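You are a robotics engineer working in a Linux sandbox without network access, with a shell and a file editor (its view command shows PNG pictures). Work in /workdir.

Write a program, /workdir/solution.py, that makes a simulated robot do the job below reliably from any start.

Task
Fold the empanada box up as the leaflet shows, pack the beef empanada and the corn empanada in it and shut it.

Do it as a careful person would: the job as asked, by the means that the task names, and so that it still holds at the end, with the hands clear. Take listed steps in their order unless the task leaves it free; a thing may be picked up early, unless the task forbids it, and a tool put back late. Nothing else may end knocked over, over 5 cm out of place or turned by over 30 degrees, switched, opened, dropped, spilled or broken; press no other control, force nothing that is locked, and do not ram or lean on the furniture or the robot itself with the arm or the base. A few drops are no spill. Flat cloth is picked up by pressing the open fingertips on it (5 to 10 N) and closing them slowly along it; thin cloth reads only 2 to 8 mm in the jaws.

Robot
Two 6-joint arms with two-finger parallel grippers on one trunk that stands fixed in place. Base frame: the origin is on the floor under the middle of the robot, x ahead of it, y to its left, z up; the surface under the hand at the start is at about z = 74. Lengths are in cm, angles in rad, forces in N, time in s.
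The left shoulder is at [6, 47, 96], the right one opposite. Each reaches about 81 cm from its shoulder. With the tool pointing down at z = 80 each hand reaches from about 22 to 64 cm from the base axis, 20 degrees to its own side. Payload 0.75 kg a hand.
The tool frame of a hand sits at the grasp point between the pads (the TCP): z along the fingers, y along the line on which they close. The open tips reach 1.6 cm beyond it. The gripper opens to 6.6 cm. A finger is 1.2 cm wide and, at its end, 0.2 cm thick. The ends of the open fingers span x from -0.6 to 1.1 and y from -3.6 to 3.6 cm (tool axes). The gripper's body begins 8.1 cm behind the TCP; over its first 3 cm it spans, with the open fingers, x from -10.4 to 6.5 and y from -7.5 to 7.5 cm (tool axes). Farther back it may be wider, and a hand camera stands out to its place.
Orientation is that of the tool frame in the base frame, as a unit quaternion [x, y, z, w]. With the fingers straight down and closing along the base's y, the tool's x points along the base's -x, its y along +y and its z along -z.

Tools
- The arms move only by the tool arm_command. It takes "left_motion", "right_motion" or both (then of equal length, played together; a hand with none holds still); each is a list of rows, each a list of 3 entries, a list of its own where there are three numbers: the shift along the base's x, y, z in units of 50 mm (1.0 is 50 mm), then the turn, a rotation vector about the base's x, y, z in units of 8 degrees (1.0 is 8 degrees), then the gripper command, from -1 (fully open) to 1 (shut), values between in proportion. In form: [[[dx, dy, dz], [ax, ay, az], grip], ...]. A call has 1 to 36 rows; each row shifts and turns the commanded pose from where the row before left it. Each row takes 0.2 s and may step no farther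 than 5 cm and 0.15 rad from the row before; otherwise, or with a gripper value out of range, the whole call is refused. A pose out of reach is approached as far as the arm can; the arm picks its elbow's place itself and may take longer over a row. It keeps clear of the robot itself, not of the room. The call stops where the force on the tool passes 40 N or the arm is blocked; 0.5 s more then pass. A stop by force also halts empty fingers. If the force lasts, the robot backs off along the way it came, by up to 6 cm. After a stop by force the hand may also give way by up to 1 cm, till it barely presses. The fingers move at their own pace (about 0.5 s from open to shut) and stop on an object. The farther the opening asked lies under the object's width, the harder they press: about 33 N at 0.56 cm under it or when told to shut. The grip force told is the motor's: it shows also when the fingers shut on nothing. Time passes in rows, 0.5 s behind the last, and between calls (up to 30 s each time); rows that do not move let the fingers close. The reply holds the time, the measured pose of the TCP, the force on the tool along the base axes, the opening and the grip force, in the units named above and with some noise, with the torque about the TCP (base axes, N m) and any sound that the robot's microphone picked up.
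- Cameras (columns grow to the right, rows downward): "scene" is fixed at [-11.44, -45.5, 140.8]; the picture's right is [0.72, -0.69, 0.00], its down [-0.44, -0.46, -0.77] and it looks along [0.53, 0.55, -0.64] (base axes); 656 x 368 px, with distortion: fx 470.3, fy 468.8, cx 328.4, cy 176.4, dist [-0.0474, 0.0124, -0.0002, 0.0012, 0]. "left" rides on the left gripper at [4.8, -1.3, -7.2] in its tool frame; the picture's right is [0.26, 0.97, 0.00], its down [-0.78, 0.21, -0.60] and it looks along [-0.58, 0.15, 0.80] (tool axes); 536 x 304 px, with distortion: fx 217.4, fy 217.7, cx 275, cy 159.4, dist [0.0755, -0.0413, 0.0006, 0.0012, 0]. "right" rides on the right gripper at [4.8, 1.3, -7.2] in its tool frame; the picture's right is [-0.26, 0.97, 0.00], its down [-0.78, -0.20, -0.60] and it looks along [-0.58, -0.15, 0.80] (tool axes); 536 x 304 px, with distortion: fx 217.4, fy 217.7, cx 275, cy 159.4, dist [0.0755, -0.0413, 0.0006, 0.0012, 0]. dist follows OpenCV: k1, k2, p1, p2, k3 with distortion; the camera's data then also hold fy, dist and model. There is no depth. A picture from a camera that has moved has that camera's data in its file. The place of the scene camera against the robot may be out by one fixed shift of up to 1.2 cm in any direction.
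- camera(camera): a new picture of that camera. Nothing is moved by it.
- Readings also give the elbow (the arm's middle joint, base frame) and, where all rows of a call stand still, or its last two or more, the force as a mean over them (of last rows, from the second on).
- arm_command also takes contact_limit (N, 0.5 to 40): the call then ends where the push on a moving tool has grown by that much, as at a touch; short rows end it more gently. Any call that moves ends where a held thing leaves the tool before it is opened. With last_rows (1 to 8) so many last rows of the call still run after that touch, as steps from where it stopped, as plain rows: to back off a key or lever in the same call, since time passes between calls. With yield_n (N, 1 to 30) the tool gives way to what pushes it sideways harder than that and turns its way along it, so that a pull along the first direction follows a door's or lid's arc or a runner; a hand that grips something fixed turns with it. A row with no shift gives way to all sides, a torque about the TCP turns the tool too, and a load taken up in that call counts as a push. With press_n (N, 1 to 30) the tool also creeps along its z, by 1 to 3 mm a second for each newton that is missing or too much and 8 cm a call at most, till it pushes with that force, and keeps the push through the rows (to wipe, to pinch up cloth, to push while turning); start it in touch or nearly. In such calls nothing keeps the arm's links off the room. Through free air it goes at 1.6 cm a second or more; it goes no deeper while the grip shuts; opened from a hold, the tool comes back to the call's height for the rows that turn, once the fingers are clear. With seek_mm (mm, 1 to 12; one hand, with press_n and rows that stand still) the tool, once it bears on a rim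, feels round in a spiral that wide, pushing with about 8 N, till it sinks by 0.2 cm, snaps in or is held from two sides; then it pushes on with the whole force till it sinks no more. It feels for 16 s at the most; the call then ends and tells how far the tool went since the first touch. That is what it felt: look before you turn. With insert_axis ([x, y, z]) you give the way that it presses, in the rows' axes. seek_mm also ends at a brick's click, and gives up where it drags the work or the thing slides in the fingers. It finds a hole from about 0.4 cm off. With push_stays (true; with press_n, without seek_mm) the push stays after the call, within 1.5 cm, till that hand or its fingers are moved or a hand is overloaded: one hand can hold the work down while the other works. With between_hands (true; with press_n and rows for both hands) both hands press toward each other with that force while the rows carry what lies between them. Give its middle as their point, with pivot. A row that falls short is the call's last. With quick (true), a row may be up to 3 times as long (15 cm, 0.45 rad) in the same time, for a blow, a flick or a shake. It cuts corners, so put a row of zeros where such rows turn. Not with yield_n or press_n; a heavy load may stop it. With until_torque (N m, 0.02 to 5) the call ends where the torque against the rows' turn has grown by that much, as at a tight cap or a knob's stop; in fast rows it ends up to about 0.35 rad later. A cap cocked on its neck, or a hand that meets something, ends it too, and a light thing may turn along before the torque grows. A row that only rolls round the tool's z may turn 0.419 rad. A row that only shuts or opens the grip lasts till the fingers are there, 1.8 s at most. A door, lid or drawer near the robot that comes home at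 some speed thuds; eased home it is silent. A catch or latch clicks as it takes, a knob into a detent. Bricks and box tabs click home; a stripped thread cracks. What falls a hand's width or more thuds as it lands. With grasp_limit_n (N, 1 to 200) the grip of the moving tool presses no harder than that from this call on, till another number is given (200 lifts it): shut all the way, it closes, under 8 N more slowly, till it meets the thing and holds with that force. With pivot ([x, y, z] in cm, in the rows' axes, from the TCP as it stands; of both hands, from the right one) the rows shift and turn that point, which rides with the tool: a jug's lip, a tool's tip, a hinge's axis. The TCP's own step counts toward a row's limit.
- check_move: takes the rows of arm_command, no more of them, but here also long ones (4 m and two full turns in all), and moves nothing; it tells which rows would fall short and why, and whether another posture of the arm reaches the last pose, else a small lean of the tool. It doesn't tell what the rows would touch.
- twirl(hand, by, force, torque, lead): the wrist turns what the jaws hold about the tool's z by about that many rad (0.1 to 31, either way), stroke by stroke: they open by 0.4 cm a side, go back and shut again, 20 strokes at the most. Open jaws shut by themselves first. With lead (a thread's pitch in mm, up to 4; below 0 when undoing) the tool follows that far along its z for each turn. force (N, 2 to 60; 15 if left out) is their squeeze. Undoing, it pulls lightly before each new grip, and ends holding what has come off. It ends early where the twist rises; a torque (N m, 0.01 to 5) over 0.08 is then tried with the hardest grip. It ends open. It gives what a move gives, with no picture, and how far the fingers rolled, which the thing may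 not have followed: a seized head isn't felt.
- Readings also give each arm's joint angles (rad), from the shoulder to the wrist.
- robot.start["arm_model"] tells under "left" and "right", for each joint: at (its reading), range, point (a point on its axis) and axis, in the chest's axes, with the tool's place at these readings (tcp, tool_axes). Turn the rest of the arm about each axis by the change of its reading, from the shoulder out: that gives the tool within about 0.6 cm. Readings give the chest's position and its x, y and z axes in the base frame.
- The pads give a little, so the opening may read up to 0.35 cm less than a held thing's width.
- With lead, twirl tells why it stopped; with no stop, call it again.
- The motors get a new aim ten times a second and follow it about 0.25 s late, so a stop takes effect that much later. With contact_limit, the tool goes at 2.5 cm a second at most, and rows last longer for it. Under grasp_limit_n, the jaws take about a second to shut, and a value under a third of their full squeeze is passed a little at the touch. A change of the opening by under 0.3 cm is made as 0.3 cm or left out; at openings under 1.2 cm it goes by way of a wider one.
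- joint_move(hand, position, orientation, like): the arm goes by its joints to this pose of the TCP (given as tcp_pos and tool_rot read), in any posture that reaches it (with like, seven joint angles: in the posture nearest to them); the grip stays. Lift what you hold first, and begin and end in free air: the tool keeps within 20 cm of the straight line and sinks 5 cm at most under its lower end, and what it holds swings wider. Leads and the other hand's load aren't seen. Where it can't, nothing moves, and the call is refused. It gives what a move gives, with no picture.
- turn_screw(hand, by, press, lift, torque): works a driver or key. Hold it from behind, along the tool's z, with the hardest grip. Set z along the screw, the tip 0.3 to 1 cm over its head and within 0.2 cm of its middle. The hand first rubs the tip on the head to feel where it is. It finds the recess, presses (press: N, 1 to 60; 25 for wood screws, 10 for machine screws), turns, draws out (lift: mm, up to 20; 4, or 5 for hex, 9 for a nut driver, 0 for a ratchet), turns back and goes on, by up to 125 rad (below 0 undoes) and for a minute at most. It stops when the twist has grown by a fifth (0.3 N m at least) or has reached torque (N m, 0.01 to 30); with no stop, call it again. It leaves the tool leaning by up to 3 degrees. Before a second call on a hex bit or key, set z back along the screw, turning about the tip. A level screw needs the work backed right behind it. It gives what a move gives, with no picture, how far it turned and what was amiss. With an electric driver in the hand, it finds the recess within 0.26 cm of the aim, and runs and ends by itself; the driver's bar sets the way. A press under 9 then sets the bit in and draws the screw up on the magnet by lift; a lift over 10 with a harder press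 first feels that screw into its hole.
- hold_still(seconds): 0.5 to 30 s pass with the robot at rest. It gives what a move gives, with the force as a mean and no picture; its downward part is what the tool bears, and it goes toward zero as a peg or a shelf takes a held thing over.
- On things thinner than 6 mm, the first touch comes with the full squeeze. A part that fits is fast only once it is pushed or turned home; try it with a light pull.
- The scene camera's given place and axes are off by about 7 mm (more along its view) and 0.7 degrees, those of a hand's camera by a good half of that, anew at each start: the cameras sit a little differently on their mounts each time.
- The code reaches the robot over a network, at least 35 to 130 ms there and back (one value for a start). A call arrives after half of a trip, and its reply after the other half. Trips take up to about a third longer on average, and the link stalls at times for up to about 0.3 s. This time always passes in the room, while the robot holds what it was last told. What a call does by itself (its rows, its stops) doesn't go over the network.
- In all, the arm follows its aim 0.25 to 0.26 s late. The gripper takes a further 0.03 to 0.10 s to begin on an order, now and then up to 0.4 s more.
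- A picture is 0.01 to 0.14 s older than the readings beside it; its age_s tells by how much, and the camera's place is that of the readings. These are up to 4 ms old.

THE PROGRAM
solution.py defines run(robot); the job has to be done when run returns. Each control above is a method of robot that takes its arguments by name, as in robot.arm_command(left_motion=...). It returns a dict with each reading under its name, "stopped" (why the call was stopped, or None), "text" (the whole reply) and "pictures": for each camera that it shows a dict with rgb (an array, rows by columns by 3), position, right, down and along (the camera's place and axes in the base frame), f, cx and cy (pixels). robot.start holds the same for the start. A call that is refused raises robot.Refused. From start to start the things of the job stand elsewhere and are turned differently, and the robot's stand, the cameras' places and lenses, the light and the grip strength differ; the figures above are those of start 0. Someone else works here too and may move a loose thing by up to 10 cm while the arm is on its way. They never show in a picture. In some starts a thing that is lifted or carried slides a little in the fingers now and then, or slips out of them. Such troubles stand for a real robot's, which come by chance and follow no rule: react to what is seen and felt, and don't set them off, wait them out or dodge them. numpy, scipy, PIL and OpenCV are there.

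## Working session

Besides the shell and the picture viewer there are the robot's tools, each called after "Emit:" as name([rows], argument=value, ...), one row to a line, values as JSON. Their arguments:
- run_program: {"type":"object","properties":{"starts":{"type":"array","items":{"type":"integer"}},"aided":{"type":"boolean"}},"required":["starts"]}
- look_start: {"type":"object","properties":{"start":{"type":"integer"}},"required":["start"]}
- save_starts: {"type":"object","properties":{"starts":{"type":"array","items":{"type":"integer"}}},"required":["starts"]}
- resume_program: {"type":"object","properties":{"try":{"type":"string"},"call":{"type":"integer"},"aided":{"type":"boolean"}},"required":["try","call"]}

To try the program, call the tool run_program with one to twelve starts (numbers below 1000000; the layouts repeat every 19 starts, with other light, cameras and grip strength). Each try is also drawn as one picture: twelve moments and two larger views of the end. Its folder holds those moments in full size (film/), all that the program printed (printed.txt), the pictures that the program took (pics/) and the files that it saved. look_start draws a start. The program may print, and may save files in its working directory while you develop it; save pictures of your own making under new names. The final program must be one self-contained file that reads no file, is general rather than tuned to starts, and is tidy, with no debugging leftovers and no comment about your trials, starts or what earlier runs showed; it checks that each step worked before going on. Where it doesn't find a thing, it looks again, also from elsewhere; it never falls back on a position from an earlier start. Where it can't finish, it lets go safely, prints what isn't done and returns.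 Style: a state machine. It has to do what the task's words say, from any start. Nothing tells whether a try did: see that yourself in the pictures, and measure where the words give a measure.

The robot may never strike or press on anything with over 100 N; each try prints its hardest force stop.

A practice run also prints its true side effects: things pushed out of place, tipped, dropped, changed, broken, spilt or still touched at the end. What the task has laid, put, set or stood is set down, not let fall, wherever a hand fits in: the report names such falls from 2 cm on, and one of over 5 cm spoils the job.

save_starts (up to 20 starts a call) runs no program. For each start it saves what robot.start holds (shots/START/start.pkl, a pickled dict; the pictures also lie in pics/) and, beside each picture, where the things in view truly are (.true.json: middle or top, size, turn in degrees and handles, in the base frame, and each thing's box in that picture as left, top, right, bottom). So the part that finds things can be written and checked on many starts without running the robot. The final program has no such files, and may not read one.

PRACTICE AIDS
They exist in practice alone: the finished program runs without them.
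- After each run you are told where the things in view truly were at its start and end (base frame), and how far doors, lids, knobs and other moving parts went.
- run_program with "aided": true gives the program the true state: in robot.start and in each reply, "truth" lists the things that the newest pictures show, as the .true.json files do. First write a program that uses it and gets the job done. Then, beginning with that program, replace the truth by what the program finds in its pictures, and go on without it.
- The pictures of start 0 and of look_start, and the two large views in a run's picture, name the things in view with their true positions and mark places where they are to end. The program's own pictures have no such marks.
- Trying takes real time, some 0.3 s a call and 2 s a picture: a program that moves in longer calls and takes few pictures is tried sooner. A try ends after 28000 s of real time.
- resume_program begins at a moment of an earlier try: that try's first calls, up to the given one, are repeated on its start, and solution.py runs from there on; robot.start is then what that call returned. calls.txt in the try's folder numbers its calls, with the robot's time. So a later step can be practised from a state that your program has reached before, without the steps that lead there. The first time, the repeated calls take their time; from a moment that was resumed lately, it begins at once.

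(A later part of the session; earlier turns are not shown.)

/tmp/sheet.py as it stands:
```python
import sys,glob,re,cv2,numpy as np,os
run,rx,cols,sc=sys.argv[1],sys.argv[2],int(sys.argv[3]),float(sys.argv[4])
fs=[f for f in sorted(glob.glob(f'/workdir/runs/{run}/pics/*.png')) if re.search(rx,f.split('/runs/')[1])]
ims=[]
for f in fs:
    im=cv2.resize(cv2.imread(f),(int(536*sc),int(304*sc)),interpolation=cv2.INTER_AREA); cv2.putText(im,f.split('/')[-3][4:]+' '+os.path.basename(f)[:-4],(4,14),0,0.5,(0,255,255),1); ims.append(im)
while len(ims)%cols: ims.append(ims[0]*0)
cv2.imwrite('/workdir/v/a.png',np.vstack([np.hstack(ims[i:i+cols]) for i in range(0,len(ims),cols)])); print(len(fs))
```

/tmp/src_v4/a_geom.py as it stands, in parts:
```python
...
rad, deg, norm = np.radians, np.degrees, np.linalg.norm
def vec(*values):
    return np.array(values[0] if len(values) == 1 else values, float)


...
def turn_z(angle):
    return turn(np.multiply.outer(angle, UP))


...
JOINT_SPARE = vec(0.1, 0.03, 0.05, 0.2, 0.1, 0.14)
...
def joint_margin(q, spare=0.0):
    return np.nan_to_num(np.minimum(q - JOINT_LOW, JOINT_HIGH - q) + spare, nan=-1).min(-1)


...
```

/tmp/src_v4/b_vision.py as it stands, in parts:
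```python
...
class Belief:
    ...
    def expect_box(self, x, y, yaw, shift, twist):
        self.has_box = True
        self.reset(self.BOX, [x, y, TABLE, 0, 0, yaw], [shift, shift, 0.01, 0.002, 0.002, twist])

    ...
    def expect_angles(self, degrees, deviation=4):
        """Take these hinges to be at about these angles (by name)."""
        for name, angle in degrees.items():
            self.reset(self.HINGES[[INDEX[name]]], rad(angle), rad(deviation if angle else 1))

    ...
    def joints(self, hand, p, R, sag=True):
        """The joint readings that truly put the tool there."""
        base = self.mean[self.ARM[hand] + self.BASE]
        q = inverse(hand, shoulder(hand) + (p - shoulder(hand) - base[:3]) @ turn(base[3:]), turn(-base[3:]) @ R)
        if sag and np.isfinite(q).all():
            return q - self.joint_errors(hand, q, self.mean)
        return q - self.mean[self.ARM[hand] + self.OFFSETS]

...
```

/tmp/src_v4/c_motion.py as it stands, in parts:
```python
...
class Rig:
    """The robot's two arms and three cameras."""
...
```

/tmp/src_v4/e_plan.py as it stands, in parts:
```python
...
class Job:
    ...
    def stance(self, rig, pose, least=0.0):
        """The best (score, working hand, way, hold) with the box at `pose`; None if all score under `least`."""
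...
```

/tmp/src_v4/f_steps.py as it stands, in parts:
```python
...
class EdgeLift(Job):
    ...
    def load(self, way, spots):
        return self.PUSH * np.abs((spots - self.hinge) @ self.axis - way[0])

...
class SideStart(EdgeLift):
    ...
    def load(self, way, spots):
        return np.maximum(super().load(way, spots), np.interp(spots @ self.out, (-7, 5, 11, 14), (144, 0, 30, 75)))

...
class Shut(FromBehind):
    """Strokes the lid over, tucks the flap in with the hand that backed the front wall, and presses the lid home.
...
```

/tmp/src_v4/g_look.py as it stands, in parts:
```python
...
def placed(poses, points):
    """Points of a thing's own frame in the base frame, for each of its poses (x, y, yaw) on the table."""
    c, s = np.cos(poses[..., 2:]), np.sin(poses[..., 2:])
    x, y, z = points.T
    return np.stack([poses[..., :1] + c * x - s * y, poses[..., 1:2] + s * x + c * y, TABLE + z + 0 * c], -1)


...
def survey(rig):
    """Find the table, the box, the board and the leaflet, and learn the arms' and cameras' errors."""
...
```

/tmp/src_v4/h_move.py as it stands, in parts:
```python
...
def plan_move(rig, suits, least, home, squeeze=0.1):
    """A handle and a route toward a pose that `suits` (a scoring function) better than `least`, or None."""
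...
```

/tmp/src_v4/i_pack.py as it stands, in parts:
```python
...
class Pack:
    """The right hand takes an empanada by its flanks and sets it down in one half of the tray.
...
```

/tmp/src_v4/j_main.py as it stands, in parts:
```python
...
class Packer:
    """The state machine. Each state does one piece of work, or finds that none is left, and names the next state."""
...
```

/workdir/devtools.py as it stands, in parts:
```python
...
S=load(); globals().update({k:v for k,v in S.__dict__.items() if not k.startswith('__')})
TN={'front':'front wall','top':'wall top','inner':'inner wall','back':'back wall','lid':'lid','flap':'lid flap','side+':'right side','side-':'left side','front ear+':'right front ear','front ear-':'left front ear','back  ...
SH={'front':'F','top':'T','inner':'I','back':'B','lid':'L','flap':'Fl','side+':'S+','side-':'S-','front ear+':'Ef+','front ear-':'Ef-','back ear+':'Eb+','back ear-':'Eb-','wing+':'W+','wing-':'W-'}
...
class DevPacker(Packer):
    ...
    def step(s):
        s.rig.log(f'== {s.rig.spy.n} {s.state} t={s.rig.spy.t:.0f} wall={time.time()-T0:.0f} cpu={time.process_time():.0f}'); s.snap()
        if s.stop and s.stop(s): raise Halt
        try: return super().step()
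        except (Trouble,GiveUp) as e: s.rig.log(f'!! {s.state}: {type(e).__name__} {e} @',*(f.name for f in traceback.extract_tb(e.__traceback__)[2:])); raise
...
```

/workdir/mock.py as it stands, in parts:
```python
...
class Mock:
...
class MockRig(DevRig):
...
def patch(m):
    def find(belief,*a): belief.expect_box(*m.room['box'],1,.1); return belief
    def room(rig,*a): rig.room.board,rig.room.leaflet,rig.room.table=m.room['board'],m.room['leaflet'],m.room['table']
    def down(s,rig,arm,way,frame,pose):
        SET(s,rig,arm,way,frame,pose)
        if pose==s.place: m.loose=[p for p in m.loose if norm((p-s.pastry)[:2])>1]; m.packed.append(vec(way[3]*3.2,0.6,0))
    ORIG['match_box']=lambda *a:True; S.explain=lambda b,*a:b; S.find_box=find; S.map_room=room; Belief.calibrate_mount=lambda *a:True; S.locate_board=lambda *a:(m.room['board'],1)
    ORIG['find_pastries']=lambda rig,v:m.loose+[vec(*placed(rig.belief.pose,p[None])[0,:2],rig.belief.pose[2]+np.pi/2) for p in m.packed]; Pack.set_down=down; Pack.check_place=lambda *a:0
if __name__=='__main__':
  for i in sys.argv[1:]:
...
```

```bash
cd /workdir; for d in runs/07[459]_* runs/08[89]_* runs/091_*; do s=$(grep -E "^pack: (the empanada is not in|stopped.*left the tool)" $d/printed.txt | sed -E 's/.*row ([0-9]+).*/r\1/; s/pack: the emp.*/swing/' | tr '\n' ' '); [ -n "$s" ] && echo -n "${d#runs/}: $s; "; done; echo; ls -d runs/07[459]_* runs/08[89]_* runs/091_* | wc -l
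python3 /tmp/sheet.py '091_start*' 'start74/pics/(507|509|523|529|542|556)_|start46/pics/(515|517|536|538|551)_|start54/pics/(515|517|536|538|550)_' 4 0.8; sed -n 1,135p src/e_plan.py; grep -n "dead_ends\|setbacks" src/*.py | cut -c1-150
```

```text
074_start20: r5 ; 079_start44: swing ; 088_start40: swing r5 ; 088_start49: r5 ; 089_start58: swing ; 091_start46: swing ; 091_start54: swing ; 091_start74: swing r9 ; 
50
16


# ---------------------------------------------------------------- choosing where the hands go
# Scores are 0 at the limit of what can be done and 1 where it is comfortable.

OTHER = {'left': 'right', 'right': 'left'}
HOLD_FORCE = 26.0


def on_table(pose):
    """Origin and axes of a box at pose (x, y, yaw)."""
    return vec(pose[0], pose[1], TABLE), turn_z(pose[2])


def tool_keys(stops):
    """Tool poses and gaps from stops that each give a point, the tool's axes, its pivot at that point, and the gap."""
    return [(point - R @ pivot, R, gap) for point, R, pivot, gap in stops]


class Poses:
    """Tool poses in the box frame; the last axis runs over the moments of one stroke."""

    def __init__(self, strokes):
        self.p, self.R, self.gap = (vec([[key[k] for key in keys] for keys in strokes]) for k in range(3))
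        self.balls = hand_balls(self.p, self.R, self.gap)
        self.above_table = (self.balls[..., 2] - RADII)[..., BODY].min((1, 2))

    def comfort(self, rig, hand, pose, spare=0.0, among=slice(None)):
        """How well an arm reaches each stroke and keeps clear of the room, with the box at `pose`."""
        origin, axes = on_table(pose)
        q = rig.belief.joints(hand, origin + self.p[among] @ axes.T, axes @ self.R[among], sag=False)
        score = np.minimum((joint_margin(q).min(-1) - 0.02 - spare) / 0.12, self.above_table[among] / 1.5)
        score[(np.abs(np.diff(q, axis=1)) > np.pi).any((1, 2))] = -1
        near = score > 0
        gaps = rig.room.clearance(origin + self.balls[among][near] @ axes.T) - RADII
        score[near] = np.minimum(score[near], (gaps.min((1, 2)) - 0.5) / 2.5)
        return score


class Hold:
    """Fingertips pressed on a spot of the box."""

    force, entry = HOLD_FORCE, 3 * UP

    def __init__(self, spot, R, lean, gap):
        self.spot, self.R, self.lean, self.gap = spot, R, lean, gap
        self.pivot = TIP - 0.5 * EX * np.sign(np.round(R[2, 0], 2))
        self.keys = tool_keys([(spot, R, self.pivot, gap)])


def clear_of(holds, standing):
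    balls = Poses([hold.keys for hold in holds]).balls[:, 0]
    free = (cKDTree(standing).query(balls)[0] - RADII).min(1) > 0.7
    return [hold for hold, ok in zip(holds, free) if ok]


def holds_on(panels, standing):
    """Ways to press both open fingertips on these flat panels, clear of the standing ones."""
    outlines = [OUTLINE[INDEX[name]] for name in panels]
    spots = vec([(x, y, 2 * HALF) for x in np.arange(-9.9, 10, 3.3) for y in np.arange(-15.3, 26, 2.9)])
    holds = []
    for heading in rad(np.arange(0, 360, 30)):
        toward = turn_z(heading) @ EX
        across = np.cross(toward, UP)
        rim = spots[:, None, :2] + vec([a * 4.2 * across + b * 0.9 * toward for a in (1, -1) for b in (1, -1)])[:, :2]
        inside = (np.min([beyond_outline(outline, rim) for outline in outlines], 0) < 0).all(1)
        for lean in (-18, 5, 20, 31, 40):
            R = tool_axes(leaning(toward, lean), -across)
            holds += [Hold(spot, R, lean, OPEN) for spot in spots[inside]]
    return clear_of(holds, standing)


def holds_from_behind(standing):
    """Ways to press the shut fingertips on the floor, reaching in between the back ears."""
    return clear_of([Hold(vec(x, y, 2 * HALF), tool_axes(leaning(turn_z(rad(skew)) @ -EY, lean), closing), lean, 0)
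                     for x in (-2, 0, 2) for y in (2, 3.5, 5) for skew in range(-45, 46, 15) for lean in (20, 31, 40)
                     for closing in (turn_z(rad(skew)) @ EX, turn_z(rad(skew)) @ -EX, UP, -UP)], standing)


class Job:
    """A step done by one hand while the other presses the box on the table.

    A subclass gives `ways` to do it, their `keys` (tool poses) and `load` (the twist on the holding hand), and the
    `outcome`: the angles at which it leaves hinges, of which the `watched` ones are to be looked at afterwards.
    """

    home, outcome, watched, close_looks = vec(39, 25, np.pi), {}, (), True

    def prepare(self, holds):
        self.holds = holds
        self.work = Poses([self.keys(way) for way in self.ways])
        self.hold = Poses([hold.keys for hold in holds])
        gaps = apart(self.hold.balls[:, -1], RADII, self.work.balls.reshape(len(self.ways), -1, 3),
                     np.tile(RADII, self.work.p.shape[1])).T
        spots = vec([hold.spot for hold in holds])
        twist = vec([self.load(way, spots) for way in self.ways])
        self.together = np.minimum((gaps - 1.0) / 3.0, (125 - twist) / 70)
        self.merit = (vec([self.like(way) for way in self.ways])[:, None] - twist / 500
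                      - vec([abs(hold.lean) for hold in holds]) / 400)

    def like(self, way):
        return 0.0

    def liking(self, rig, hand):
        """The merit of each way with each hold, less for those that have gone wrong before."""
        liking = self.merit
        for _, way, hold in (stance for stance in rig.setbacks[type(self), self.name] if stance[0] == hand):
            liking = liking - 0.2 * np.add.outer(vec([other == way for other in self.ways]),
                                                 vec([norm(other.spot - hold.spot) < 1 for other in self.holds]))
        return liking

    def stance(self, rig, pose, least=0.0):
        """The best (score, working hand, way, hold) with the box at `pose`; None if all score under `least`."""
        best = None
        for hand in SIGN:
            work = self.work.comfort(rig, hand, pose)
            for name, arm, way, spot in rig.dead_ends:
                if (name, arm) == (self.name, hand) and way in self.ways and norm((pose - spot) * [1, 1, 15]) < 2.5:
                    work[self.ways.index(way)] = 0
            ways = np.flatnonzero(work > least)
            holds = np.flatnonzero((self.together[ways] > least).any(0))
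            if len(holds) == 0:
                continue
            hold = self.hold.comfort(rig, OTHER[hand], pose, 0.06, holds)
            score = np.minimum(np.minimum(work[ways, None], hold), self.together[np.ix_(ways, holds)])
            liked = np.where(score > least, np.minimum(score, 1) + self.liking(rig, hand)[np.ix_(ways, holds)], -np.inf)
            i, j = np.unravel_index(liked.argmax(), liked.shape)
            if score[i, j] > least and (best is None or liked[i, j] > best[0]):
                best = (liked[i, j], min(score[i, j], 1), hand, self.ways[ways[i]], self.holds[holds[j]])
        return best and best[1:]

    def take_hold(self, rig, holder, hold):
        """Set the holding hand down, and trim its push till the force reads as it should."""
        self.press = -hold.force / 4 * UP
        path = rig.path(holder).to(hold.spot + hold.entry / 5, hold.R)
src/c_motion.py:119:        self.clicks, self.squeeze, self.dead_ends = 0, FULL_SQUEEZE, []
src/c_motion.py:120:        self.setbacks = defaultdict(list)  # for each kind of step and part, the stances in which it went wrong
src/e_plan.py:107:        for _, way, hold in (stance for stance in rig.setbacks[type(self), self.name] if stance[0] == hand):
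src/e_plan.py:117:            for name, arm, way, spot in rig.dead_ends:
src/j_main.py:92:                       key=lambda option: option[0] - 0.2 * len(rig.setbacks[type(option[-1]), option[-1].name]))
src/j_main.py:122:            self.rig.dead_ends.append((job.name, *stance[:2], self.rig.belief.pose))
src/j_main.py:125:            self.rig.setbacks[type(job), job.name] += [] if isinstance(trouble, Moved) else [stance]
src/j_main.py:130:        self.rig.setbacks[type(job), job.name].append(stance)  # should it be needed again, this way has not done it
```

View /workdir/v/a.png

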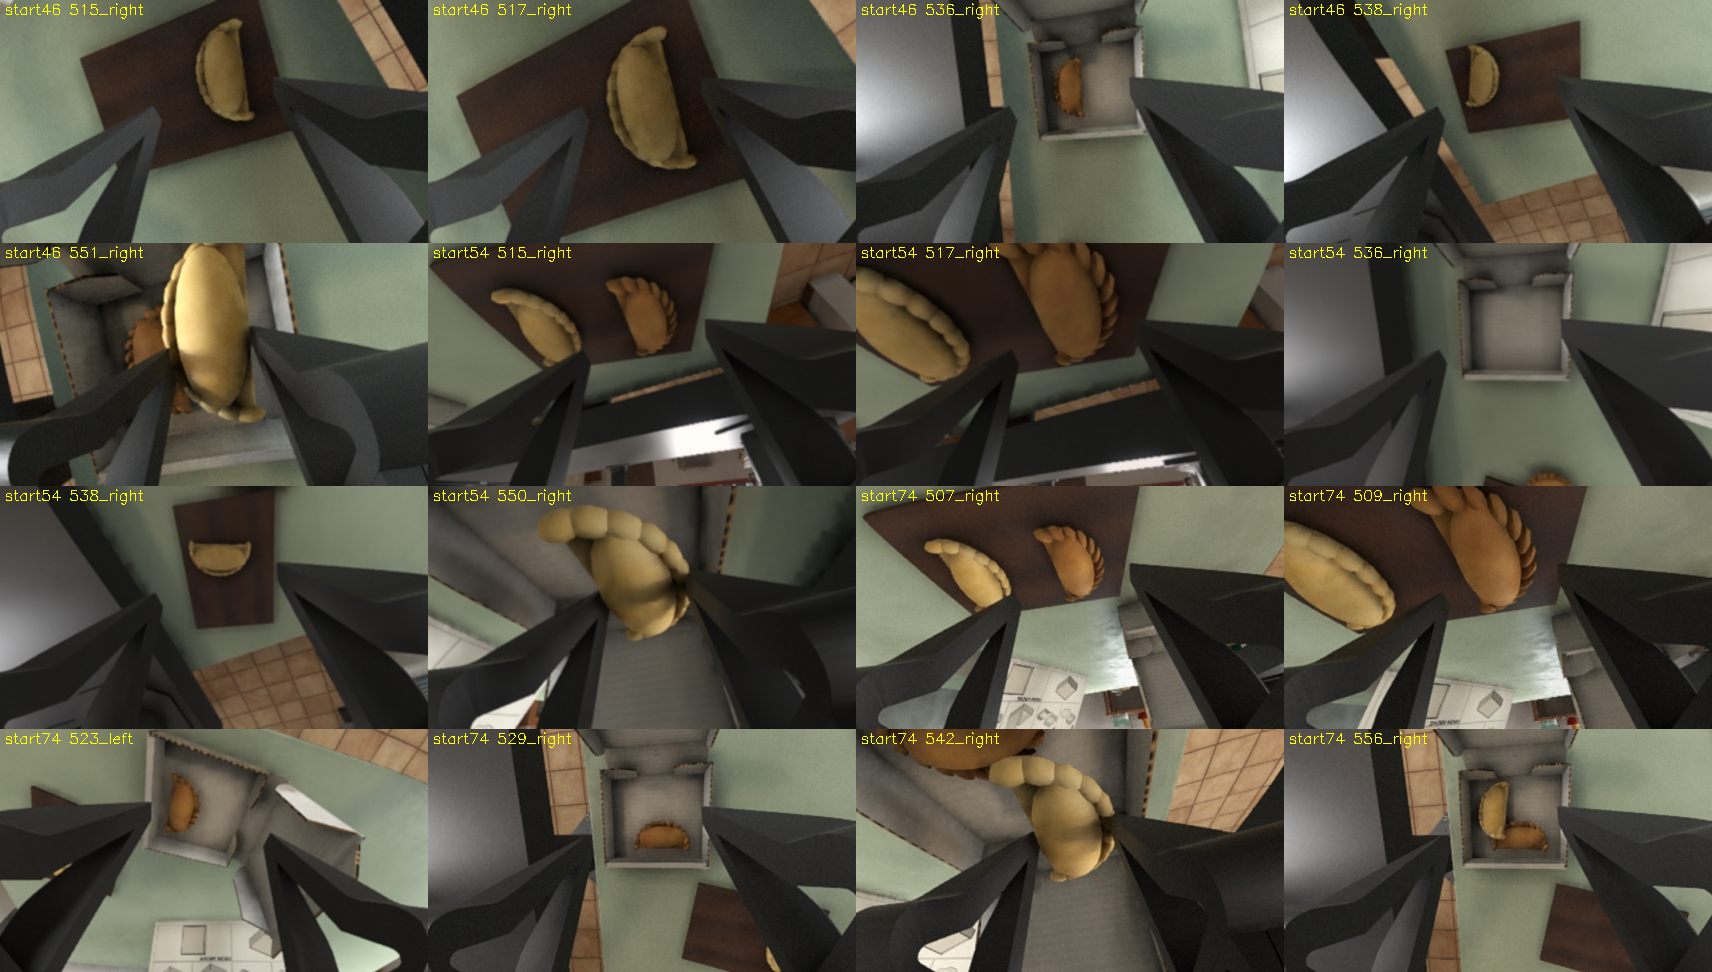

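```bash
cd /workdir; cat > /tmp/picks.py <<'E'
import glob,os,json,numpy as np,re
M=np.array([[-0.26,0.97,0],[-0.78,-0.20,-0.60],[-0.58,-0.15,0.80]]); out=[]
for d in sorted(glob.glob('/workdir/runs/07[459]_*')+glob.glob('/workdir/runs/08[89]_*')+glob.glob('/workdir/runs/091_*')):
    L=[l.split() for l in open(d+'/calls.txt') if l[0].isdigit()]
    pics=sorted(glob.glob(d+'/pics/*.json')); cams=[i for i,l in enumerate(L) if l[3]=='camera']; name=dict(zip(cams,pics[-len(cams):]))
    dt=[0]+[float(b[1])-float(a[1]) for a,b in zip(L,L[1:])]
    for i in cams:
        if i<len(L)*0.7 or 'right' not in name[i]: continue
        j=i+1
        while j<len(L) and L[j][3]=='arm_command': j+=1
        s=dt[i+1:j]
        if len(s)<6 or not all(x<2.2 for x in s[:3]): continue
        k=next((k for k in range(3,len(s)-1) if s[k]>2.3 and s[k-1]<1.35),None)
        if k is None: continue
        c=json.load(open(name[i])); R=np.array([c['right'],c['down'],c['along']]).T@np.linalg.inv(M).T
        slip=L[j][3]!='camera' or 'right' not in name[j] or len(s)-k>5
        out.append((round(np.degrees(np.arcsin(R[2,0]))),round(np.degrees(np.arcsin(R[2,1]))),d[-2:],slip,len(s)-5-(len(s)-k-2),s[k]))
out.sort()
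print(len(out),sum(o[3] for o in out))
print(' '.join(f"{o[0]}/{o[1]}"+(f"*SLIP{o[2]}(close{o[5]:.1f})" if o[3] else '') for o in out))
E
python3 /tmp/picks.py; grep -n "^TIP\|def leaning" -A3 src/a_geom.py src/c_motion.py | head -20; grep -n "class Shut" -A45 src/f_steps.py | head -80; grep -n "pastry" src/b_vision.py; cat offl.py | head -20
```

```text
98 9
-24/-3 -23/-3 -23/1 -23/1 -23/1 -23/1*SLIP40(close4.2) -23/1*SLIP40(close4.4) -23/1 -22/-3 -22/-2 -22/-2 -22/1 -22/2 -21/-3 -21/-3 -21/0 -21/0 -21/0*SLIP54(close4.0) -21/1 -21/1 -21/1 -21/2*SLIP74(close4.2) -20/2 -19/-17 -19/-17 -19/-17 -19/1 -19/2 -18/3 -17/1 -17/1 -17/1 11/-4 12/3 12/17 17/9 19/3 19/3 21/-5 21/1 21/1*SLIP58(close4.2) 22/-1 22/1 22/1 23/-1 23/-1 23/13 24/-2 24/-2 24/-2 24/13 24/14 28/1 28/1 29/-2 30/-2 30/-1 30/7 30/14 31/-1 31/-1 31/-1*SLIP49(close4.2) 31/-1 31/0 31/0*SLIP46(close4.3) 31/4 31/7 31/8 31/12 32/-4 32/-1 32/0 32/2 32/2*SLIP20(close4.2) 32/5 32/12 33/-7 33/-5 33/-1 33/-1 33/1 33/1 33/1 33/2 33/3 33/4 33/12 33/12*SLIP44(close3.2) 33/12 34/-2 34/-2 34/-2 34/-2 34/-1 34/3 34/3 34/4 34/15
src/a_geom.py:62:def leaning(toward, degrees):
src/a_geom.py-63-    """Direction of fingers that point down and, by so many degrees, toward a level direction."""
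src/a_geom.py-64-    return np.sin(rad(degrees)) * unit(vec(toward)) - np.cos(rad(degrees)) * UP
src/a_geom.py-65-
--
src/a_geom.py:76:TIP = vec(0.35, 0, 1.78)
src/a_geom.py-77-
src/a_geom.py-78-
src/a_geom.py-79-def finger(side, gap=OPEN):
440:class Shut(FromBehind):
441-    """Strokes the lid over, tucks the flap in with the hand that backed the front wall, and presses the lid home.
442-
443-    The stroke begins low, so that the back wall is up before the wings pass the ears. It ends with the lower finger
444-    behind the back wall. The tucking fingers draw back from under the flap while the lid is pressed on them.
445-    """
446-
447-    name, outcome = 'shutting', {'back': 88, 'lid': 94, 'flap': 86}
448-    STROKE = ((13.0, 4.7, 33), (10.6, 4.9, 33), (8.6, 5.5, 33), (6.8, 6.0, 33), (4.5, 6.2, 33), (2.4, 6.0, 33))
449-    GIVING, PRESSING, LOWER, HOME = (2.1, 6.6, 35), (1.8, 5.9, 25), (1.8, 5.4, 25), (1.4, 4.7, 15)
450-    READY, TUCKED = (-10.8, 5.3, 24), (-6.0, 5.3, 24)
451-
452-    def __init__(self, angles):
453-        clear = max(standing_points(angles)[:, 1].max() + 3, 15)
454-        super().__init__(((clear, 9, 35), *self.STROKE, self.LOWER, self.HOME),
455-                         [(-8.0, 2.2, 40), self.READY, self.TUCKED])
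456-
457-    def perform(self, rig, arm, holder, way):
458-        ready, tucked = self.taken.pose(*self.READY), self.taken.pose(*self.TUCKED)
459-        rig.play(self.stroke(rig.path(arm), way, self.STROKE, step=0.5))
460-        rig.play(rig.path(holder).by(-3 * EY).to(*ready, step=1.0))
461-        rig.play(rig.path(holder).to(*tucked, push=3 * EY, rows=14),
462-                 self.stroke(rig.path(arm).to(rows=3), way, [self.GIVING], push=-2 * EY, rows=9))
463-        rig.play(self.stroke(rig.path(arm), way, [self.PRESSING], push=-2 * EY - 4 * UP, step=0.25))
464-        rig.play(rig.path(holder).to(*ready, push=ZERO, step=0.4),
465-                 self.stroke(rig.path(arm), way, [self.LOWER], push=-4 * UP, rows=4))
466-        rig.play(self.stroke(rig.path(arm), way, [self.HOME], step=0.25))
467-        rig.wait(CREASING)
468-        rig.play(rig.path(arm).by(vec(0, 2, 4.5), push=ZERO, rows=8))
469-
470-
471-class LidLift(EdgeLift):
472-    """Lifts the lid by the flap's edge and creases it, so that it stands up."""
473-
474-    PUSH, CARRY, OVER = 5.0, 32, 110
475-    outcome, watched = {'lid': 52}, ('lid', 'back', 'flap')
476-
477-    def __init__(self, angles):
478-        super().__init__('lid', 17.88, (-3.5, 0, 3.5), (22,), (0,))
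479-        self.prepare(holds_on(['floor'], standing_points(angles, with_angle(angles, 'lid', self.OVER))))
480-
481-    def under(self, way, degrees):
482-        radius = np.interp(degrees, (self.CARRY, 55, self.OVER), (self.width, 16.2, 15.6))
483-        lean = np.interp(degrees, (self.CARRY, 55), (22, 40))
484-        return (self.on(way, degrees, radius, HALF), *self.tool((*way[:3], lean)))
485-
51:        self.pastry = cv2.morphologyEx(food.astype(np.uint8), cv2.MORPH_OPEN, np.ones((3, 3)))
52:        self.features[cv2.morphologyEx(self.pastry, cv2.MORPH_OPEN, np.ones((15, 15))) > 0] = 0
59:        for image in (self.features, self.table, self.pale, self.pastry, self.wood):
"rebuild saved views offline"
import sys; sys.path.insert(0,'/workdir')
from devtools import *
def saved(run,n):
    d=pickle.load(open(glob.glob(f'/workdir/runs/{run}*/v{n:03d}_*.pkl')[0],'rb'))
    g=Rig.__new__(Rig); g.belief,g.room=d['belief'],d['room']; g.arms={h:Arm(h,g.belief) for h in SIGN}; g.left,g.right=g.arms['left'],g.arms['right']
    for h,(q,o) in d['hands'].items():
        a=g.arms[h]; a.q,a.opening=q,o; a.read_p,a.read_R=linkage(h,q)[:2]
    v=Rig.view(g,d['camera'],d['pic']); v.n=n
    if d['mount'] is not None: v.mount=d['mount']
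    g.T=d['T']; return g,v
def true(g,n): return g.T.get('empanada box '+TN[n],{}).get('now',0)
```

```bash
cd /workdir; cat dev34b.py | head -40; grep -n "def drive" -A32 devtools.py; grep -n "def joint_margin" -A6 src/a_geom.py; grep -n "JOINT_SPARE\b.*=" src/*.py; grep -n "^class Path" -A48 src/c_motion.py; sed -n 36,56p src/b_vision.py; cat > /tmp/r63.py <<'E'
import sys; sys.path.insert(0,'/workdir')
from mock import *
os.makedirs('/tmp/mock/x',exist_ok=True); os.chdir('/tmp/mock/x')
A={'side+':89.5,'side-':89.5,'front':89.4,'top':80.3,'inner':98.6,'back':43,'lid':41,'flap':33,'wing+':96,'wing-':96,'front ear+':89.6,'front ear-':89.6,'back ear+':90,'back ear-':90}
def setup(i,pose):
    m=Mock(i); patch(m); p=Packer(m); p.rig=MockRig(m); survey(p.rig); p.rig.belief.expect_angles(A,0.5); p.rig.belief.expect_box(*pose,0.2,0.01); p.state='pack'; return m,p
if __name__=='__main__':
  rng=np.random.default_rng(0)
  for k in range(int(sys.argv[1])):
    m,p=setup(6,vec(38.6,6.5,rad(-155))+rng.normal(size=3)*[.35,.35,.02]*(k>0)); rig=p.rig
    play=Rig.play
    def spy(s,*paths,**kw):
        for path in paths:
            q=s.belief.joints(path.arm.hand,*(vec([key[j] for key in path.keys]) for j in (0,1)),sag=False); mg=joint_margin(q,JOINT_SPARE)
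            if mg.min()<0: print('  bad',np.flatnonzero(mg<0),len(mg),np.round(q[mg.argmin()],2),np.round(q[max(mg.argmin()-2,0)],2))
        return play(s,*paths,**kw)
    Rig.play=spy
    try: print(k,p.step(),np.round(rig.belief.pose,2))
    except Trouble as t: print(k,'TROUBLE',t)
    Rig.play=play
E
timeout 100 python3 /tmp/r63.py 5 2>&1 | tail -20
```

```text
import sys; sys.path.insert(0,'/workdir')
from devtools import *
def run(robot):
    D=S.TopCrease.deepen
    def deepen(self,rig,arm,way):
        try: D(self,rig,arm,way)
        except Trouble:
            rig.view(arm.hand); rig.view('scene'); rig.log('DEEPEN FAILED opening',arm.opening,'felt',r1(arm.felt,2),rig.errors()); raise
    S.TopCrease.deepen=deepen
    def fix(p):
        g=p.rig; g.view('scene'); g.log('START',g.spy.state())
        x,y,a=g.spy.pose(); g.belief.expect_box(x-0.4,y-0.2,a,0.8,0.04)
        g.belief.expect_angles({n:g.spy.ang(n) for n in ('front','top','inner')}); p.doubtful=['front','top','inner']
    drive(robot,resume=('080_start34',242),fix=fix,stop=lambda s:s.state!='front' or s.troubles['front']>=1)
122:def drive(robot,resume=None,stop=None,rig=None,fix=None):
123-    if isinstance(resume,list): resume=nearest(robot,resume); print(resume)
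124-    p=DevPacker(robot,resume,stop,rig); fix and fix(p)
125-    try: p.run()
126-    except Halt: pass
127-    except Exception: p.rig.log(traceback.format_exc()); raise
128-    p.rig.log(f'END {p.state} t={p.rig.spy.t:.0f} wall={time.time()-T0:.0f} cpu={time.process_time():.0f}'); return p
121:def joint_margin(q, spare=0.0):
122-    return np.nan_to_num(np.minimum(q - JOINT_LOW, JOINT_HIGH - q) + spare, nan=-1).min(-1)
123-
124-
125-def gravity_torques(hand, q):
126-    _, tool, points, axes = linkage(hand, q)
127-    base, elbow, wrist = points[0], points[2], points[3]
src/a_geom.py:73:JOINT_SPARE = vec(0.1, 0.03, 0.05, 0.2, 0.1, 0.14)
16:class Path:
17-    """True tool poses, one per row, each with a jaw gap and the force that the tool is to exert."""
18-
19-    def __init__(self, arm, origin=ZERO, axes=np.eye(3)):
20-        self.arm, self.origin, self.axes, self.keys = arm, origin, axes, []
21-        p, R = arm.aim()
22-        self.p, self.R = (p - origin) @ axes, axes.T @ R
23-        self.gap, self.push, self.pivot = arm.gap, arm.push @ axes, arm.pivot
24-
25-    def put(self, point, R, pivot=None, gap=None, push=None):
26-        """One row that puts `pivot` (tool frame), where the push acts, at `point`."""
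27-        self.pivot = self.pivot if pivot is None else pivot
28-        self.gap = self.gap if gap is None else gap
29-        self.push = self.push if push is None else vec(push)
30-        self.p, self.R = point - R @ self.pivot, R
31-        self.keys.append((self.origin + self.axes @ self.p, self.axes @ R, self.gap,
32-                          self.axes @ self.push, self.pivot))
33-        return self
34-
35-    def to(self, point=None, R=None, pivot=None, gap=None, push=None, step=2.5, twist=0.1, rows=1):
36-        """A straight line of the pivot, with an even turn and an even change of the push."""
37-        pivot = self.pivot if pivot is None else pivot
38-        start, axes, force = self.p + self.R @ pivot, self.R, self.push
39-        shift = ZERO if point is None else point - start
40-        rotation = ZERO if R is None else rotvec(R @ axes.T)
41-        more = ZERO if push is None else vec(push) - force
42-        rows = int(np.ceil(max(rows, norm(shift) / step, norm(rotation) / twist)))
43-        for share in np.arange(1, rows + 1) / rows:
44-            self.put(start + share * shift, turn(share * rotation) @ axes, pivot, gap, force + share * more)
45-        return self
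46-
47-    def by(self, shift, **options):
48-        return self.to(self.p + self.R @ self.pivot + shift, **options)
49-
50-
51-class Arm:
52-    """Turns true poses into rows, making up for the joints' friction, sag and softness."""
53-
54-    def __init__(self, hand, belief):
55-        self.hand, self.belief = hand, belief
56-        self.gap, self.push, self.pivot = OPEN, ZERO, TIP
57-        self.mounted, self.calibrated, self.view = False, False, None
58-        self.unsure = False  # after a stop the commanded pose is only known roughly
59-        self.felt = ZERO  # how far from its believed place this hand has felt the box to be
60-
61-    def read(self, reply):
62-        self.read_p = vec(reply[self.hand + '_tcp_pos'])
63-        self.read_R = Rotation.from_quat(reply[self.hand + '_tool_rot']).as_matrix()
64-        self.q = inverse(self.hand, self.read_p, self.read_R)
        return split

    def classify(self):
        """How much each pixel looks like the table, like card or paper, like food, and like the board or food."""
        def above(image, level, width):
            return np.clip((image - level) / width + 0.5, 0, 1)

        green = (self.pink < self.split) & (self.light > self.dark) & (self.brown < 0.45)
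        cast, level = np.median(self.features[green], 0)[:0:-1] if green.sum() > 500 else (0.15, self.dark + 0.6)
        warm = self.brown - cast
        bright, pinkish = above(self.light, self.dark, 0.2), above(self.pink, self.split, 0.03)
        plain = 1 - above(warm, 0.25, 0.1)
        self.table, self.pale = bright * plain * (1 - pinkish), bright * plain * pinkish
        golden = above(warm, 0.36, 0.1)
        food = (golden > 0.5) & ((self.rgb[..., 0] + 6) * (1 - np.exp(-warm)) > 0.37 * np.exp(level))
        self.pastry = cv2.morphologyEx(food.astype(np.uint8), cv2.MORPH_OPEN, np.ones((3, 3)))
        self.features[cv2.morphologyEx(self.pastry, cv2.MORPH_OPEN, np.ones((15, 15))) > 0] = 0
        self.wood = np.maximum(golden * above(self.light, self.dark - 0.4, 0.2),
                               (1 - bright) * pinkish * above(warm, 0.1, 0.1))

    def blank_out(self, mask):
0 TROUBLE the box is not where it was
1 TROUBLE the box is not where it was
2 TROUBLE the box is not where it was
3 TROUBLE the box is not where it was
4 TROUBLE the box is not where it was
```

```bash
cd /workdir; sed -i "s/^def setup(i,pose):/S.check_box=lambda *a:None\ndef setup(i,pose):/" /tmp/r63.py; sed -i "s/except Trouble as t: print(k,'TROUBLE',t)/except Trouble as t: print(k,'TROUBLE',t,np.round(rig.belief.pose,2))/" /tmp/r63.py; timeout 100 python3 /tmp/r63.py 6 2>&1 | tail -20; sed -n 60,121p devtools.py | cut -c1-230
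```

```text
0 pack [43.17  3.92  0.09]
1 pack [43.2   3.73  0.1 ]
2 pack [42.18  6.23 -0.1 ]
3 pack [42.72  3.7   0.09]
4 pack [43.84  1.77 -0.12]
5 pack [42.91  3.72  0.08]
        if d is not None: s.log(s.spy.n,'STOP at key',d,s.reply['stopped'],s.spy.state())
        return d
    def wait(s,t): super().wait(t); s.log(s.spy.n,'wait',s.spy.state())
    def jump(s,arm,q): s.log(s.spy.n,'JUMP',arm.hand,r1(arm.q-q,3)); super().jump(arm,q)
    def view(s,camera,picture=None):
        if picture is None:
            picture=s.robot.camera(camera=camera)['pictures'][camera]
        v=super().view(camera,picture); v.n=s.spy.n
        pickle.dump(dict(pic=picture,camera=camera,joints=getattr(v,'joints',None),mount=getattr(v,'mount',None),belief=s.belief,room=s.room,hands={h:(a.q,a.opening) for h,a in s.arms.items()},truth=s.spy.fresh,T=s.spy.T),open(f'v
        cv2.imwrite(f'p{v.n:03d}_{camera}.png',picture['rgb'][:,:,::-1])
        return v
    def errors(s):
        b=s.belief; t=s.spy.T.get('empanada box')
        if not t: return f'box{r1(b.pose[:2])},{deg(b.pose[2]):.0f} '+' '.join(f'{SH[n]}~{b.angle(n):.0f}' for n in TN if abs(b.angle(n))>4)
        return f"err{r1(b.pose[:2]-t['centre'][:2])},{deg(wrap(b.pose[2]-rad(t['yaw']))):.1f} "+' '.join(f'{SH[n]}~{b.angle(n):.0f}({s.spy.ang(n):.0f})' for n in TN if abs(b.angle(n)-s.spy.ang(n))>4)

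ORIG={k:getattr(S,k) for k in ('match_box','inspect','check_box','move_box','find_pastries','survey')}
def hook(g):
    def match(belief,view,guess=None):
        p0=belief.pose; ok=ORIG['match_box'](belief,view,guess); m=view.marks; d=belief.pose-p0
        if m is not None and hasattr(m,'pixels'): cv2.imwrite(f'p{view.n:03d}_{view.camera}.png',draw(view,m))
        g.log(' ',view.n,'fit',view.camera[0],'ok' if ok else 'BAD',f'{m.matched.sum()}/{m.shown.sum()}' if m is not None else '',f'd{r1(d[:2],2)},{deg(d[2]):.1f}'); return ok
    def told(name):
        def call(rig,*a):
            t=time.process_time()
            try: return ORIG[name](rig,*a)
            finally: g.log(g.spy.n,name.upper(),g.errors(),'|',g.spy.state(),f'cpu{time.process_time()-t:.0f}')
        return call
    def move(rig,h,route):
        g.log(f'MOVE {h.hand} {"press" if h.pressed else "grip"} {r1(h.point)} to {r1(route[-1][:2])},{deg(route[-1][2]):.0f} in {len(route)}'); return ORIG['move_box'](rig,h,route)
    def past(rig,view):
        f=ORIG['find_pastries'](rig,view); g.log(' ',view.n,'pastries',[(r1(p[:2]),round(deg(p[2]))) for p in f],'true',[(t['centre'],t['yaw']) for n,t in g.spy.fresh.items() if n.endswith('empanada')]); return f
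    S.match_box=match; S.move_box=move; S.find_pastries=past
    for k in ('inspect','check_box','survey'): setattr(S,k,told(k))
class Halt(BaseException): pass
class DevPacker(Packer):
    def __init__(s,robot,resume=None,stop=None,rig=None):
        S.Rig=lambda r:(rig or DevRig)(r,resume[1] if resume else 0); super().__init__(robot); g=s.rig; hook(g); s.snaps={}; s.stop=stop
        if resume:
            s.snaps={k:v for k,v in pickle.load(open(glob.glob(f'/workdir/runs/{resume[0]}*')[0]+'/snaps.pkl','rb')).items() if k<=resume[1]}
            own,rg=pickle.loads(s.snaps[resume[1]]); s.__dict__.update(own); g.spy.T=rg.pop('T'); g.__dict__.update(rg); g.left,g.right=g.arms['left'],g.arms['right']; g.read(robot.start)
            for a in g.arms.values():
                a.felt=ZERO; a.calibrated=True; a.view.__dict__.setdefault('hands',a.view.__dict__.get('covered')); g.jump(a,a.aim_q)
    def snap(s):
        g=s.rig
        for a in g.arms.values(): a.view=light(a.view)
        s.snaps[g.spy.n]=pickle.dumps(({k:v for k,v in s.__dict__.items() if k not in('rig','snaps','stop')},dict(T=g.spy.T,**{k:getattr(g,k) for k in ('belief','room','wary','clicks','squeeze','arms')})))
        pickle.dump(s.snaps,open('snaps.pkl','wb'))
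    def step(s):
        s.rig.log(f'== {s.rig.spy.n} {s.state} t={s.rig.spy.t:.0f} wall={time.time()-T0:.0f} cpu={time.process_time():.0f}'); s.snap()
        if s.stop and s.stop(s): raise Halt
        try: return super().step()
        except (Trouble,GiveUp) as e: s.rig.log(f'!! {s.state}: {type(e).__name__} {e} @',*(f.name for f in traceback.extract_tb(e.__traceback__)[2:])); raise
    def choose(s,jobs,*a):
        t=time.process_time(); r=super().choose(jobs,*a); hand,way,hold,job=r; b=s.rig.belief
        s.rig.log(f'JOB {type(job).__name__} {job.name} {job.stance(s.rig,b.pose)[0]:.2f} {hand} {way} hold',hold and (r1(hold.spot[:2]),hold.lean),f'at {r1(b.pose[:2])},{deg(b.pose[2]):.0f} cpu{time.process_time()-t:.0f}'); retur
T0=time.time()
def nearest(robot,cands):
    def d(c):
        rg=pickle.loads(pickle.load(open(glob.glob(f'/workdir/runs/{c[0]}*')[0]+'/snaps.pkl','rb'))[c[1]])[1]
        return sum(norm(a.read_p-robot.start[h+'_tcp_pos']) for h,a in rg['arms'].items())
    return min(cands,key=d)
```

```bash
cd /workdir; grep -n "^class Belief" -A62 src/*.py | cut -d- -f3- | cut -c1-130; python3 /tmp/sheet.py 091_start63 '/(5[0-4][0-9])_(left|scene)' 5 0.66
```

```text
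src/b_vision.py:215:class Belief:
    """A Kalman filter over the arms' and cameras' errors, the box's pose and its hinge angles."""

    ARM = {'left': 0, 'right': 22}
    OFFSETS, SAG, BASE, MOUNT = np.arange(6), np.arange(6, 10), np.arange(10, 16), np.arange(16, 22)
    SCENE, BOX, HINGES = np.arange(44, 50), np.arange(50, 56), np.arange(56, 56 + COUNT)
    PICTURE_NOISE = np.diag(vec([0.08] * 3 + [0.004] * 3 + [0.002] * COUNT)**2)

    def __init__(self):
        arm = ([0.02] * 3 + [0.06] * 3 + [0.001, 0.002, 0.015, 0.015]
               + [0.4] * 3 + [0.008] * 3 + [0.3] * 3 + [0.004] * 3)
        self.spread = np.diag(vec(2 * arm + [0.9] * 3 + [0.009] * 3 + [1e-3] * (6 + COUNT))**2)
        self.mean = np.zeros(len(self.spread))
        self.mean[self.BOX[2]] = TABLE
        self.has_box = False

    @property
    def angles(self):
        return self.mean[self.HINGES]

    @property
    def pose(self):
        return self.mean[self.BOX[[0, 1, 5]]]

    def angle(self, name):
        return deg(self.angles[INDEX[name]])

    def box(self, state=None):
        """The box frame's origin and axes."""
        x, y, z, roll, pitch, yaw = (self.mean if state is None else state)[self.BOX]
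        return vec(x, y, z), turn_z(yaw) @ turn(vec(roll, pitch, 0))

    def take_over(self, other):
        self.mean, self.spread, self.has_box = other.mean, other.spread, other.has_box

    def reset(self, indices, mean, deviation):
        self.mean[indices] = mean
        self.spread[indices, :] = self.spread[:, indices] = 0
        self.spread[indices, indices] = np.square(deviation)

    def expect_box(self, x, y, yaw, shift, twist):
        self.has_box = True
        self.reset(self.BOX, [x, y, TABLE, 0, 0, yaw], [shift, shift, 0.01, 0.002, 0.002, twist])

    def loosen_box(self, shift, twist):
        self.expect_box(*self.pose, shift, twist)

    def expect_angles(self, degrees, deviation=4):
        """Take these hinges to be at about these angles (by name)."""
        for name, angle in degrees.items():
            self.reset(self.HINGES[[INDEX[name]]], rad(angle), rad(deviation if angle else 1))

    def joint_errors(self, hand, q, state):
        sag = np.concatenate([[0], state[self.ARM[hand] + self.SAG], [0]])
        return state[self.ARM[hand] + self.OFFSETS] + sag * gravity_torques(hand, q)

    def tool(self, hand, q, state=None):
        """Where the tool truly is at these joint readings."""
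        state = self.mean if state is None else state
        base = state[self.ARM[hand] + self.BASE]
        p, R = linkage(hand, q + self.joint_errors(hand, q, state))[:2]
        return shoulder(hand) + base[:3] + turn(base[3:]) @ (p - shoulder(hand)), turn(base[3:]) @ R

11
```

View /workdir/v/a.png

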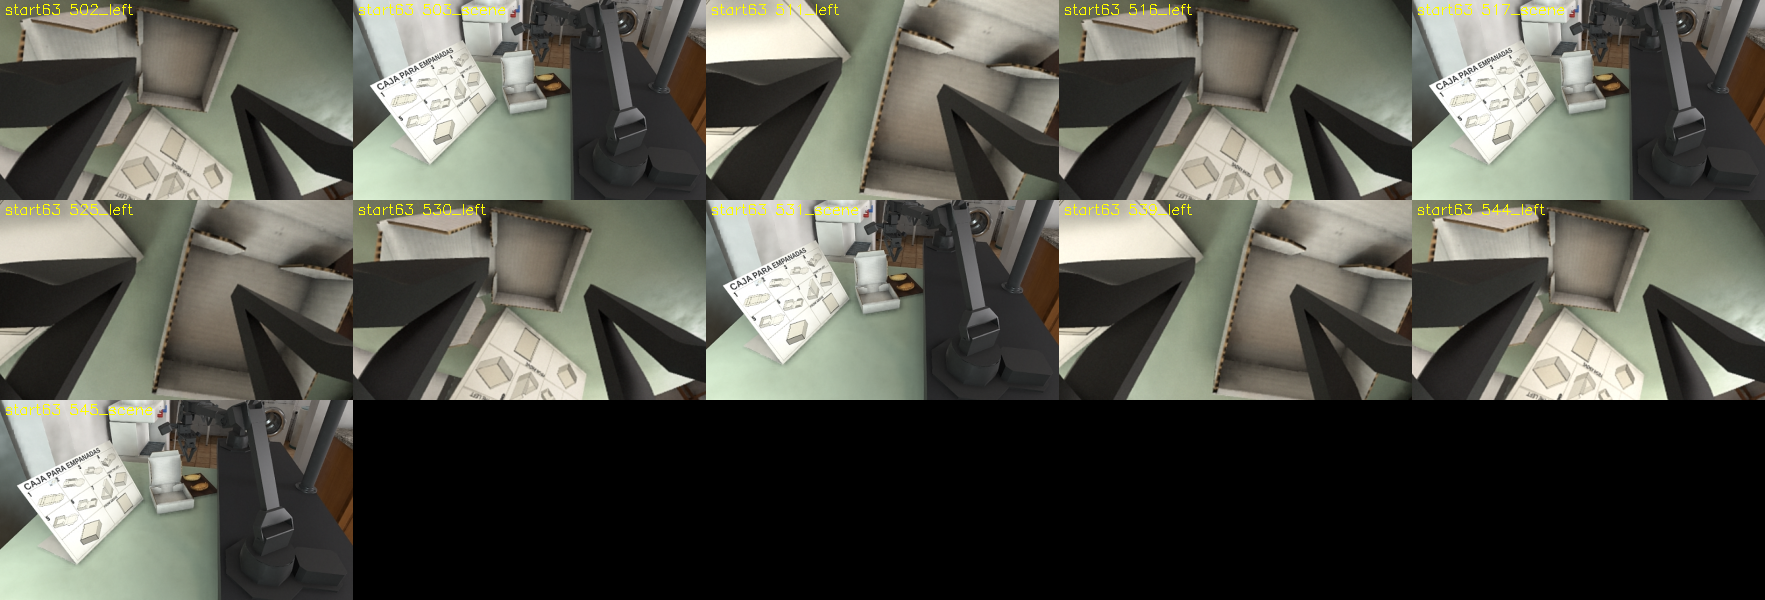

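```bash
cd /workdir; cat > /tmp/r63b.py <<'E'
import sys; sys.path.insert(0,'/workdir'); sys.path.insert(0,'/tmp')
from r63 import *
rng=np.random.default_rng(int(sys.argv[1])); m,p=setup(6,vec(38.6,6.5,rad(-155))); rig=p.rig; t0=time.time()
while time.time()-t0<int(sys.argv[2]):
    b=rig.belief
    for h in (0,22): b.mean[h:h+6]=rng.normal(size=6)*([.015]*3+[.08]*3)
    b.expect_box(*(vec(38.6,6.5,rad(-155))+rng.normal(size=3)*[.35,.35,.02]),.2,.01)
    job=Pack(rig,m.loose[0],[1,-1]); also=Shut(b.angles)
    def suits(pose,least):
        s=(job.stance(rig,pose,least) or (0,))[0]
        return min(s,0.5+0.5*(also.stance(rig,pose) or (0,))[0]) if s else s
    mv=S.plan_move(rig,suits,0,job.home)
    if mv is None: print('none'); continue
    h,route=mv; route=route.copy()
    for _ in range(2): route[1:-1]=(route[:-2]+2*route[1:-1]+route[2:])/4
    dense=np.concatenate([np.linspace(a,c,4) for a,c in zip(route,route[1:])])
    q=b.joints(h.hand,placed(dense,(h.point-h.R@h.pivot)[None])[:,0],turn_z(dense[:,2])@h.R,sag=False); mg=joint_margin(q,JOINT_SPARE)
    print(h.hand,r1(h.point),len(route),r1(route[-1],2),'margin %.2f'%mg.min(),'jump',r1(np.abs(np.diff(q,axis=0)).max(0),1) if np.abs(np.diff(q,axis=0)).max()>1 else '-',flush=True)
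E
(timeout 80 python3 /tmp/r63b.py 1 35 > /tmp/a1.txt 2>&1 &  timeout 80 python3 /tmp/r63b.py 2 35 > /tmp/a2.txt 2>&1; wait); cat /tmp/a1.txt /tmp/a2.txt | cut -c1-140 | tail -30
```

```text
left [-8.2, 3.5, 1.8] 19 [43.07, 4.17, 0.09] margin 0.16 jump -
left [-8.2, 3.5, 1.8] 23 [43.09, 4.06, -6.2] margin 0.14 jump -
left [-8.2, 3.5, 1.8] 18 [42.82, 4.76, 0.09] margin 0.19 jump -
left [-8.2, 3.5, 1.8] 17 [43.1, 4.66, -0.08] margin 0.19 jump -
left [-8.2, -3.5, 1.8] 24 [34.06, 12.73, -6.17] margin 0.10 jump -
left [-8.2, 3.5, 1.8] 19 [43.26, 4.14, 0.1] margin 0.15 jump -
left [-8.2, 3.5, 1.8] 23 [42.96, 4.6, -6.2] margin 0.14 jump -
left [-8.2, 3.5, 1.8] 19 [43.25, 4.6, 0.06] margin 0.20 jump -
left [-8.2, 3.5, 1.8] 18 [42.88, 4.58, 0.1] margin 0.18 jump -
left [-8.2, 3.5, 1.8] 18 [42.69, 4.72, 0.11] margin 0.17 jump -
left [-8.2, 3.5, 1.8] 19 [43.44, 3.55, 0.09] margin 0.14 jump -
left [-8.2, 3.5, 1.8] 18 [42.25, 6.16, 0.08] margin 0.22 jump -
left [-8.2, 3.5, 1.8] 18 [42.99, 4.45, 0.07] margin 0.17 jump -
left [-8.2, 3.5, 1.8] 19 [43.37, 4.25, 0.06] margin 0.17 jump -
left [-8.2, 3.5, 1.8] 23 [42.98, 4.22, -6.19] margin 0.14 jump -
left [-8.2, -3.5, 1.8] 11 [53.03, -6.11, -1.69] margin 0.22 jump -
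left [-8.2, -3.5, 1.8] 19 [38.33, 12.12, -5.51] margin 0.37 jump -
left [-8.2, 3.5, 1.8] 23 [43.2, 4.4, -6.21] margin 0.16 jump -
left [-8.2, -3.5, 1.8] 24 [33.84, 12.67, -6.37] margin 0.31 jump -
left [-8.2, 3.5, 1.8] 19 [43.17, 4.9, 0.07] margin 0.17 jump -
left [-8.2, 3.5, 1.8] 18 [43.24, 4.82, -0.07] margin 0.17 jump -
left [-8.2, 3.5, 1.8] 18 [42.19, 6.77, 0.26] margin 0.22 jump -
left [-8.2, -3.5, 1.8] 26 [43.56, 6.22, -6.18] margin 0.33 jump -
left [-8.2, 3.5, 1.8] 20 [43.7, 4.4, 0.11] margin 0.19 jump -
left [-8.2, 3.5, 1.8] 18 [43.03, 3.76, 0.1] margin 0.16 jump -
left [-8.2, 3.5, 1.8] 23 [43.14, 4.06, -6.17] margin 0.12 jump -
left [-8.2, 3.5, 1.8] 19 [43.04, 4.25, 0.1] margin 0.16 jump -
left [8.2, -3.5, 1.8] 17 [30.41, 14.39, -0.06] margin 0.24 jump -
left [-8.2, 3.5, 1.8] 18 [42.93, 3.83, 0.1] margin 0.16 jump -
left [-8.2, 3.5, 1.8] 19 [41.64, 4.23, 0.06] margin 0.19 jump -
```

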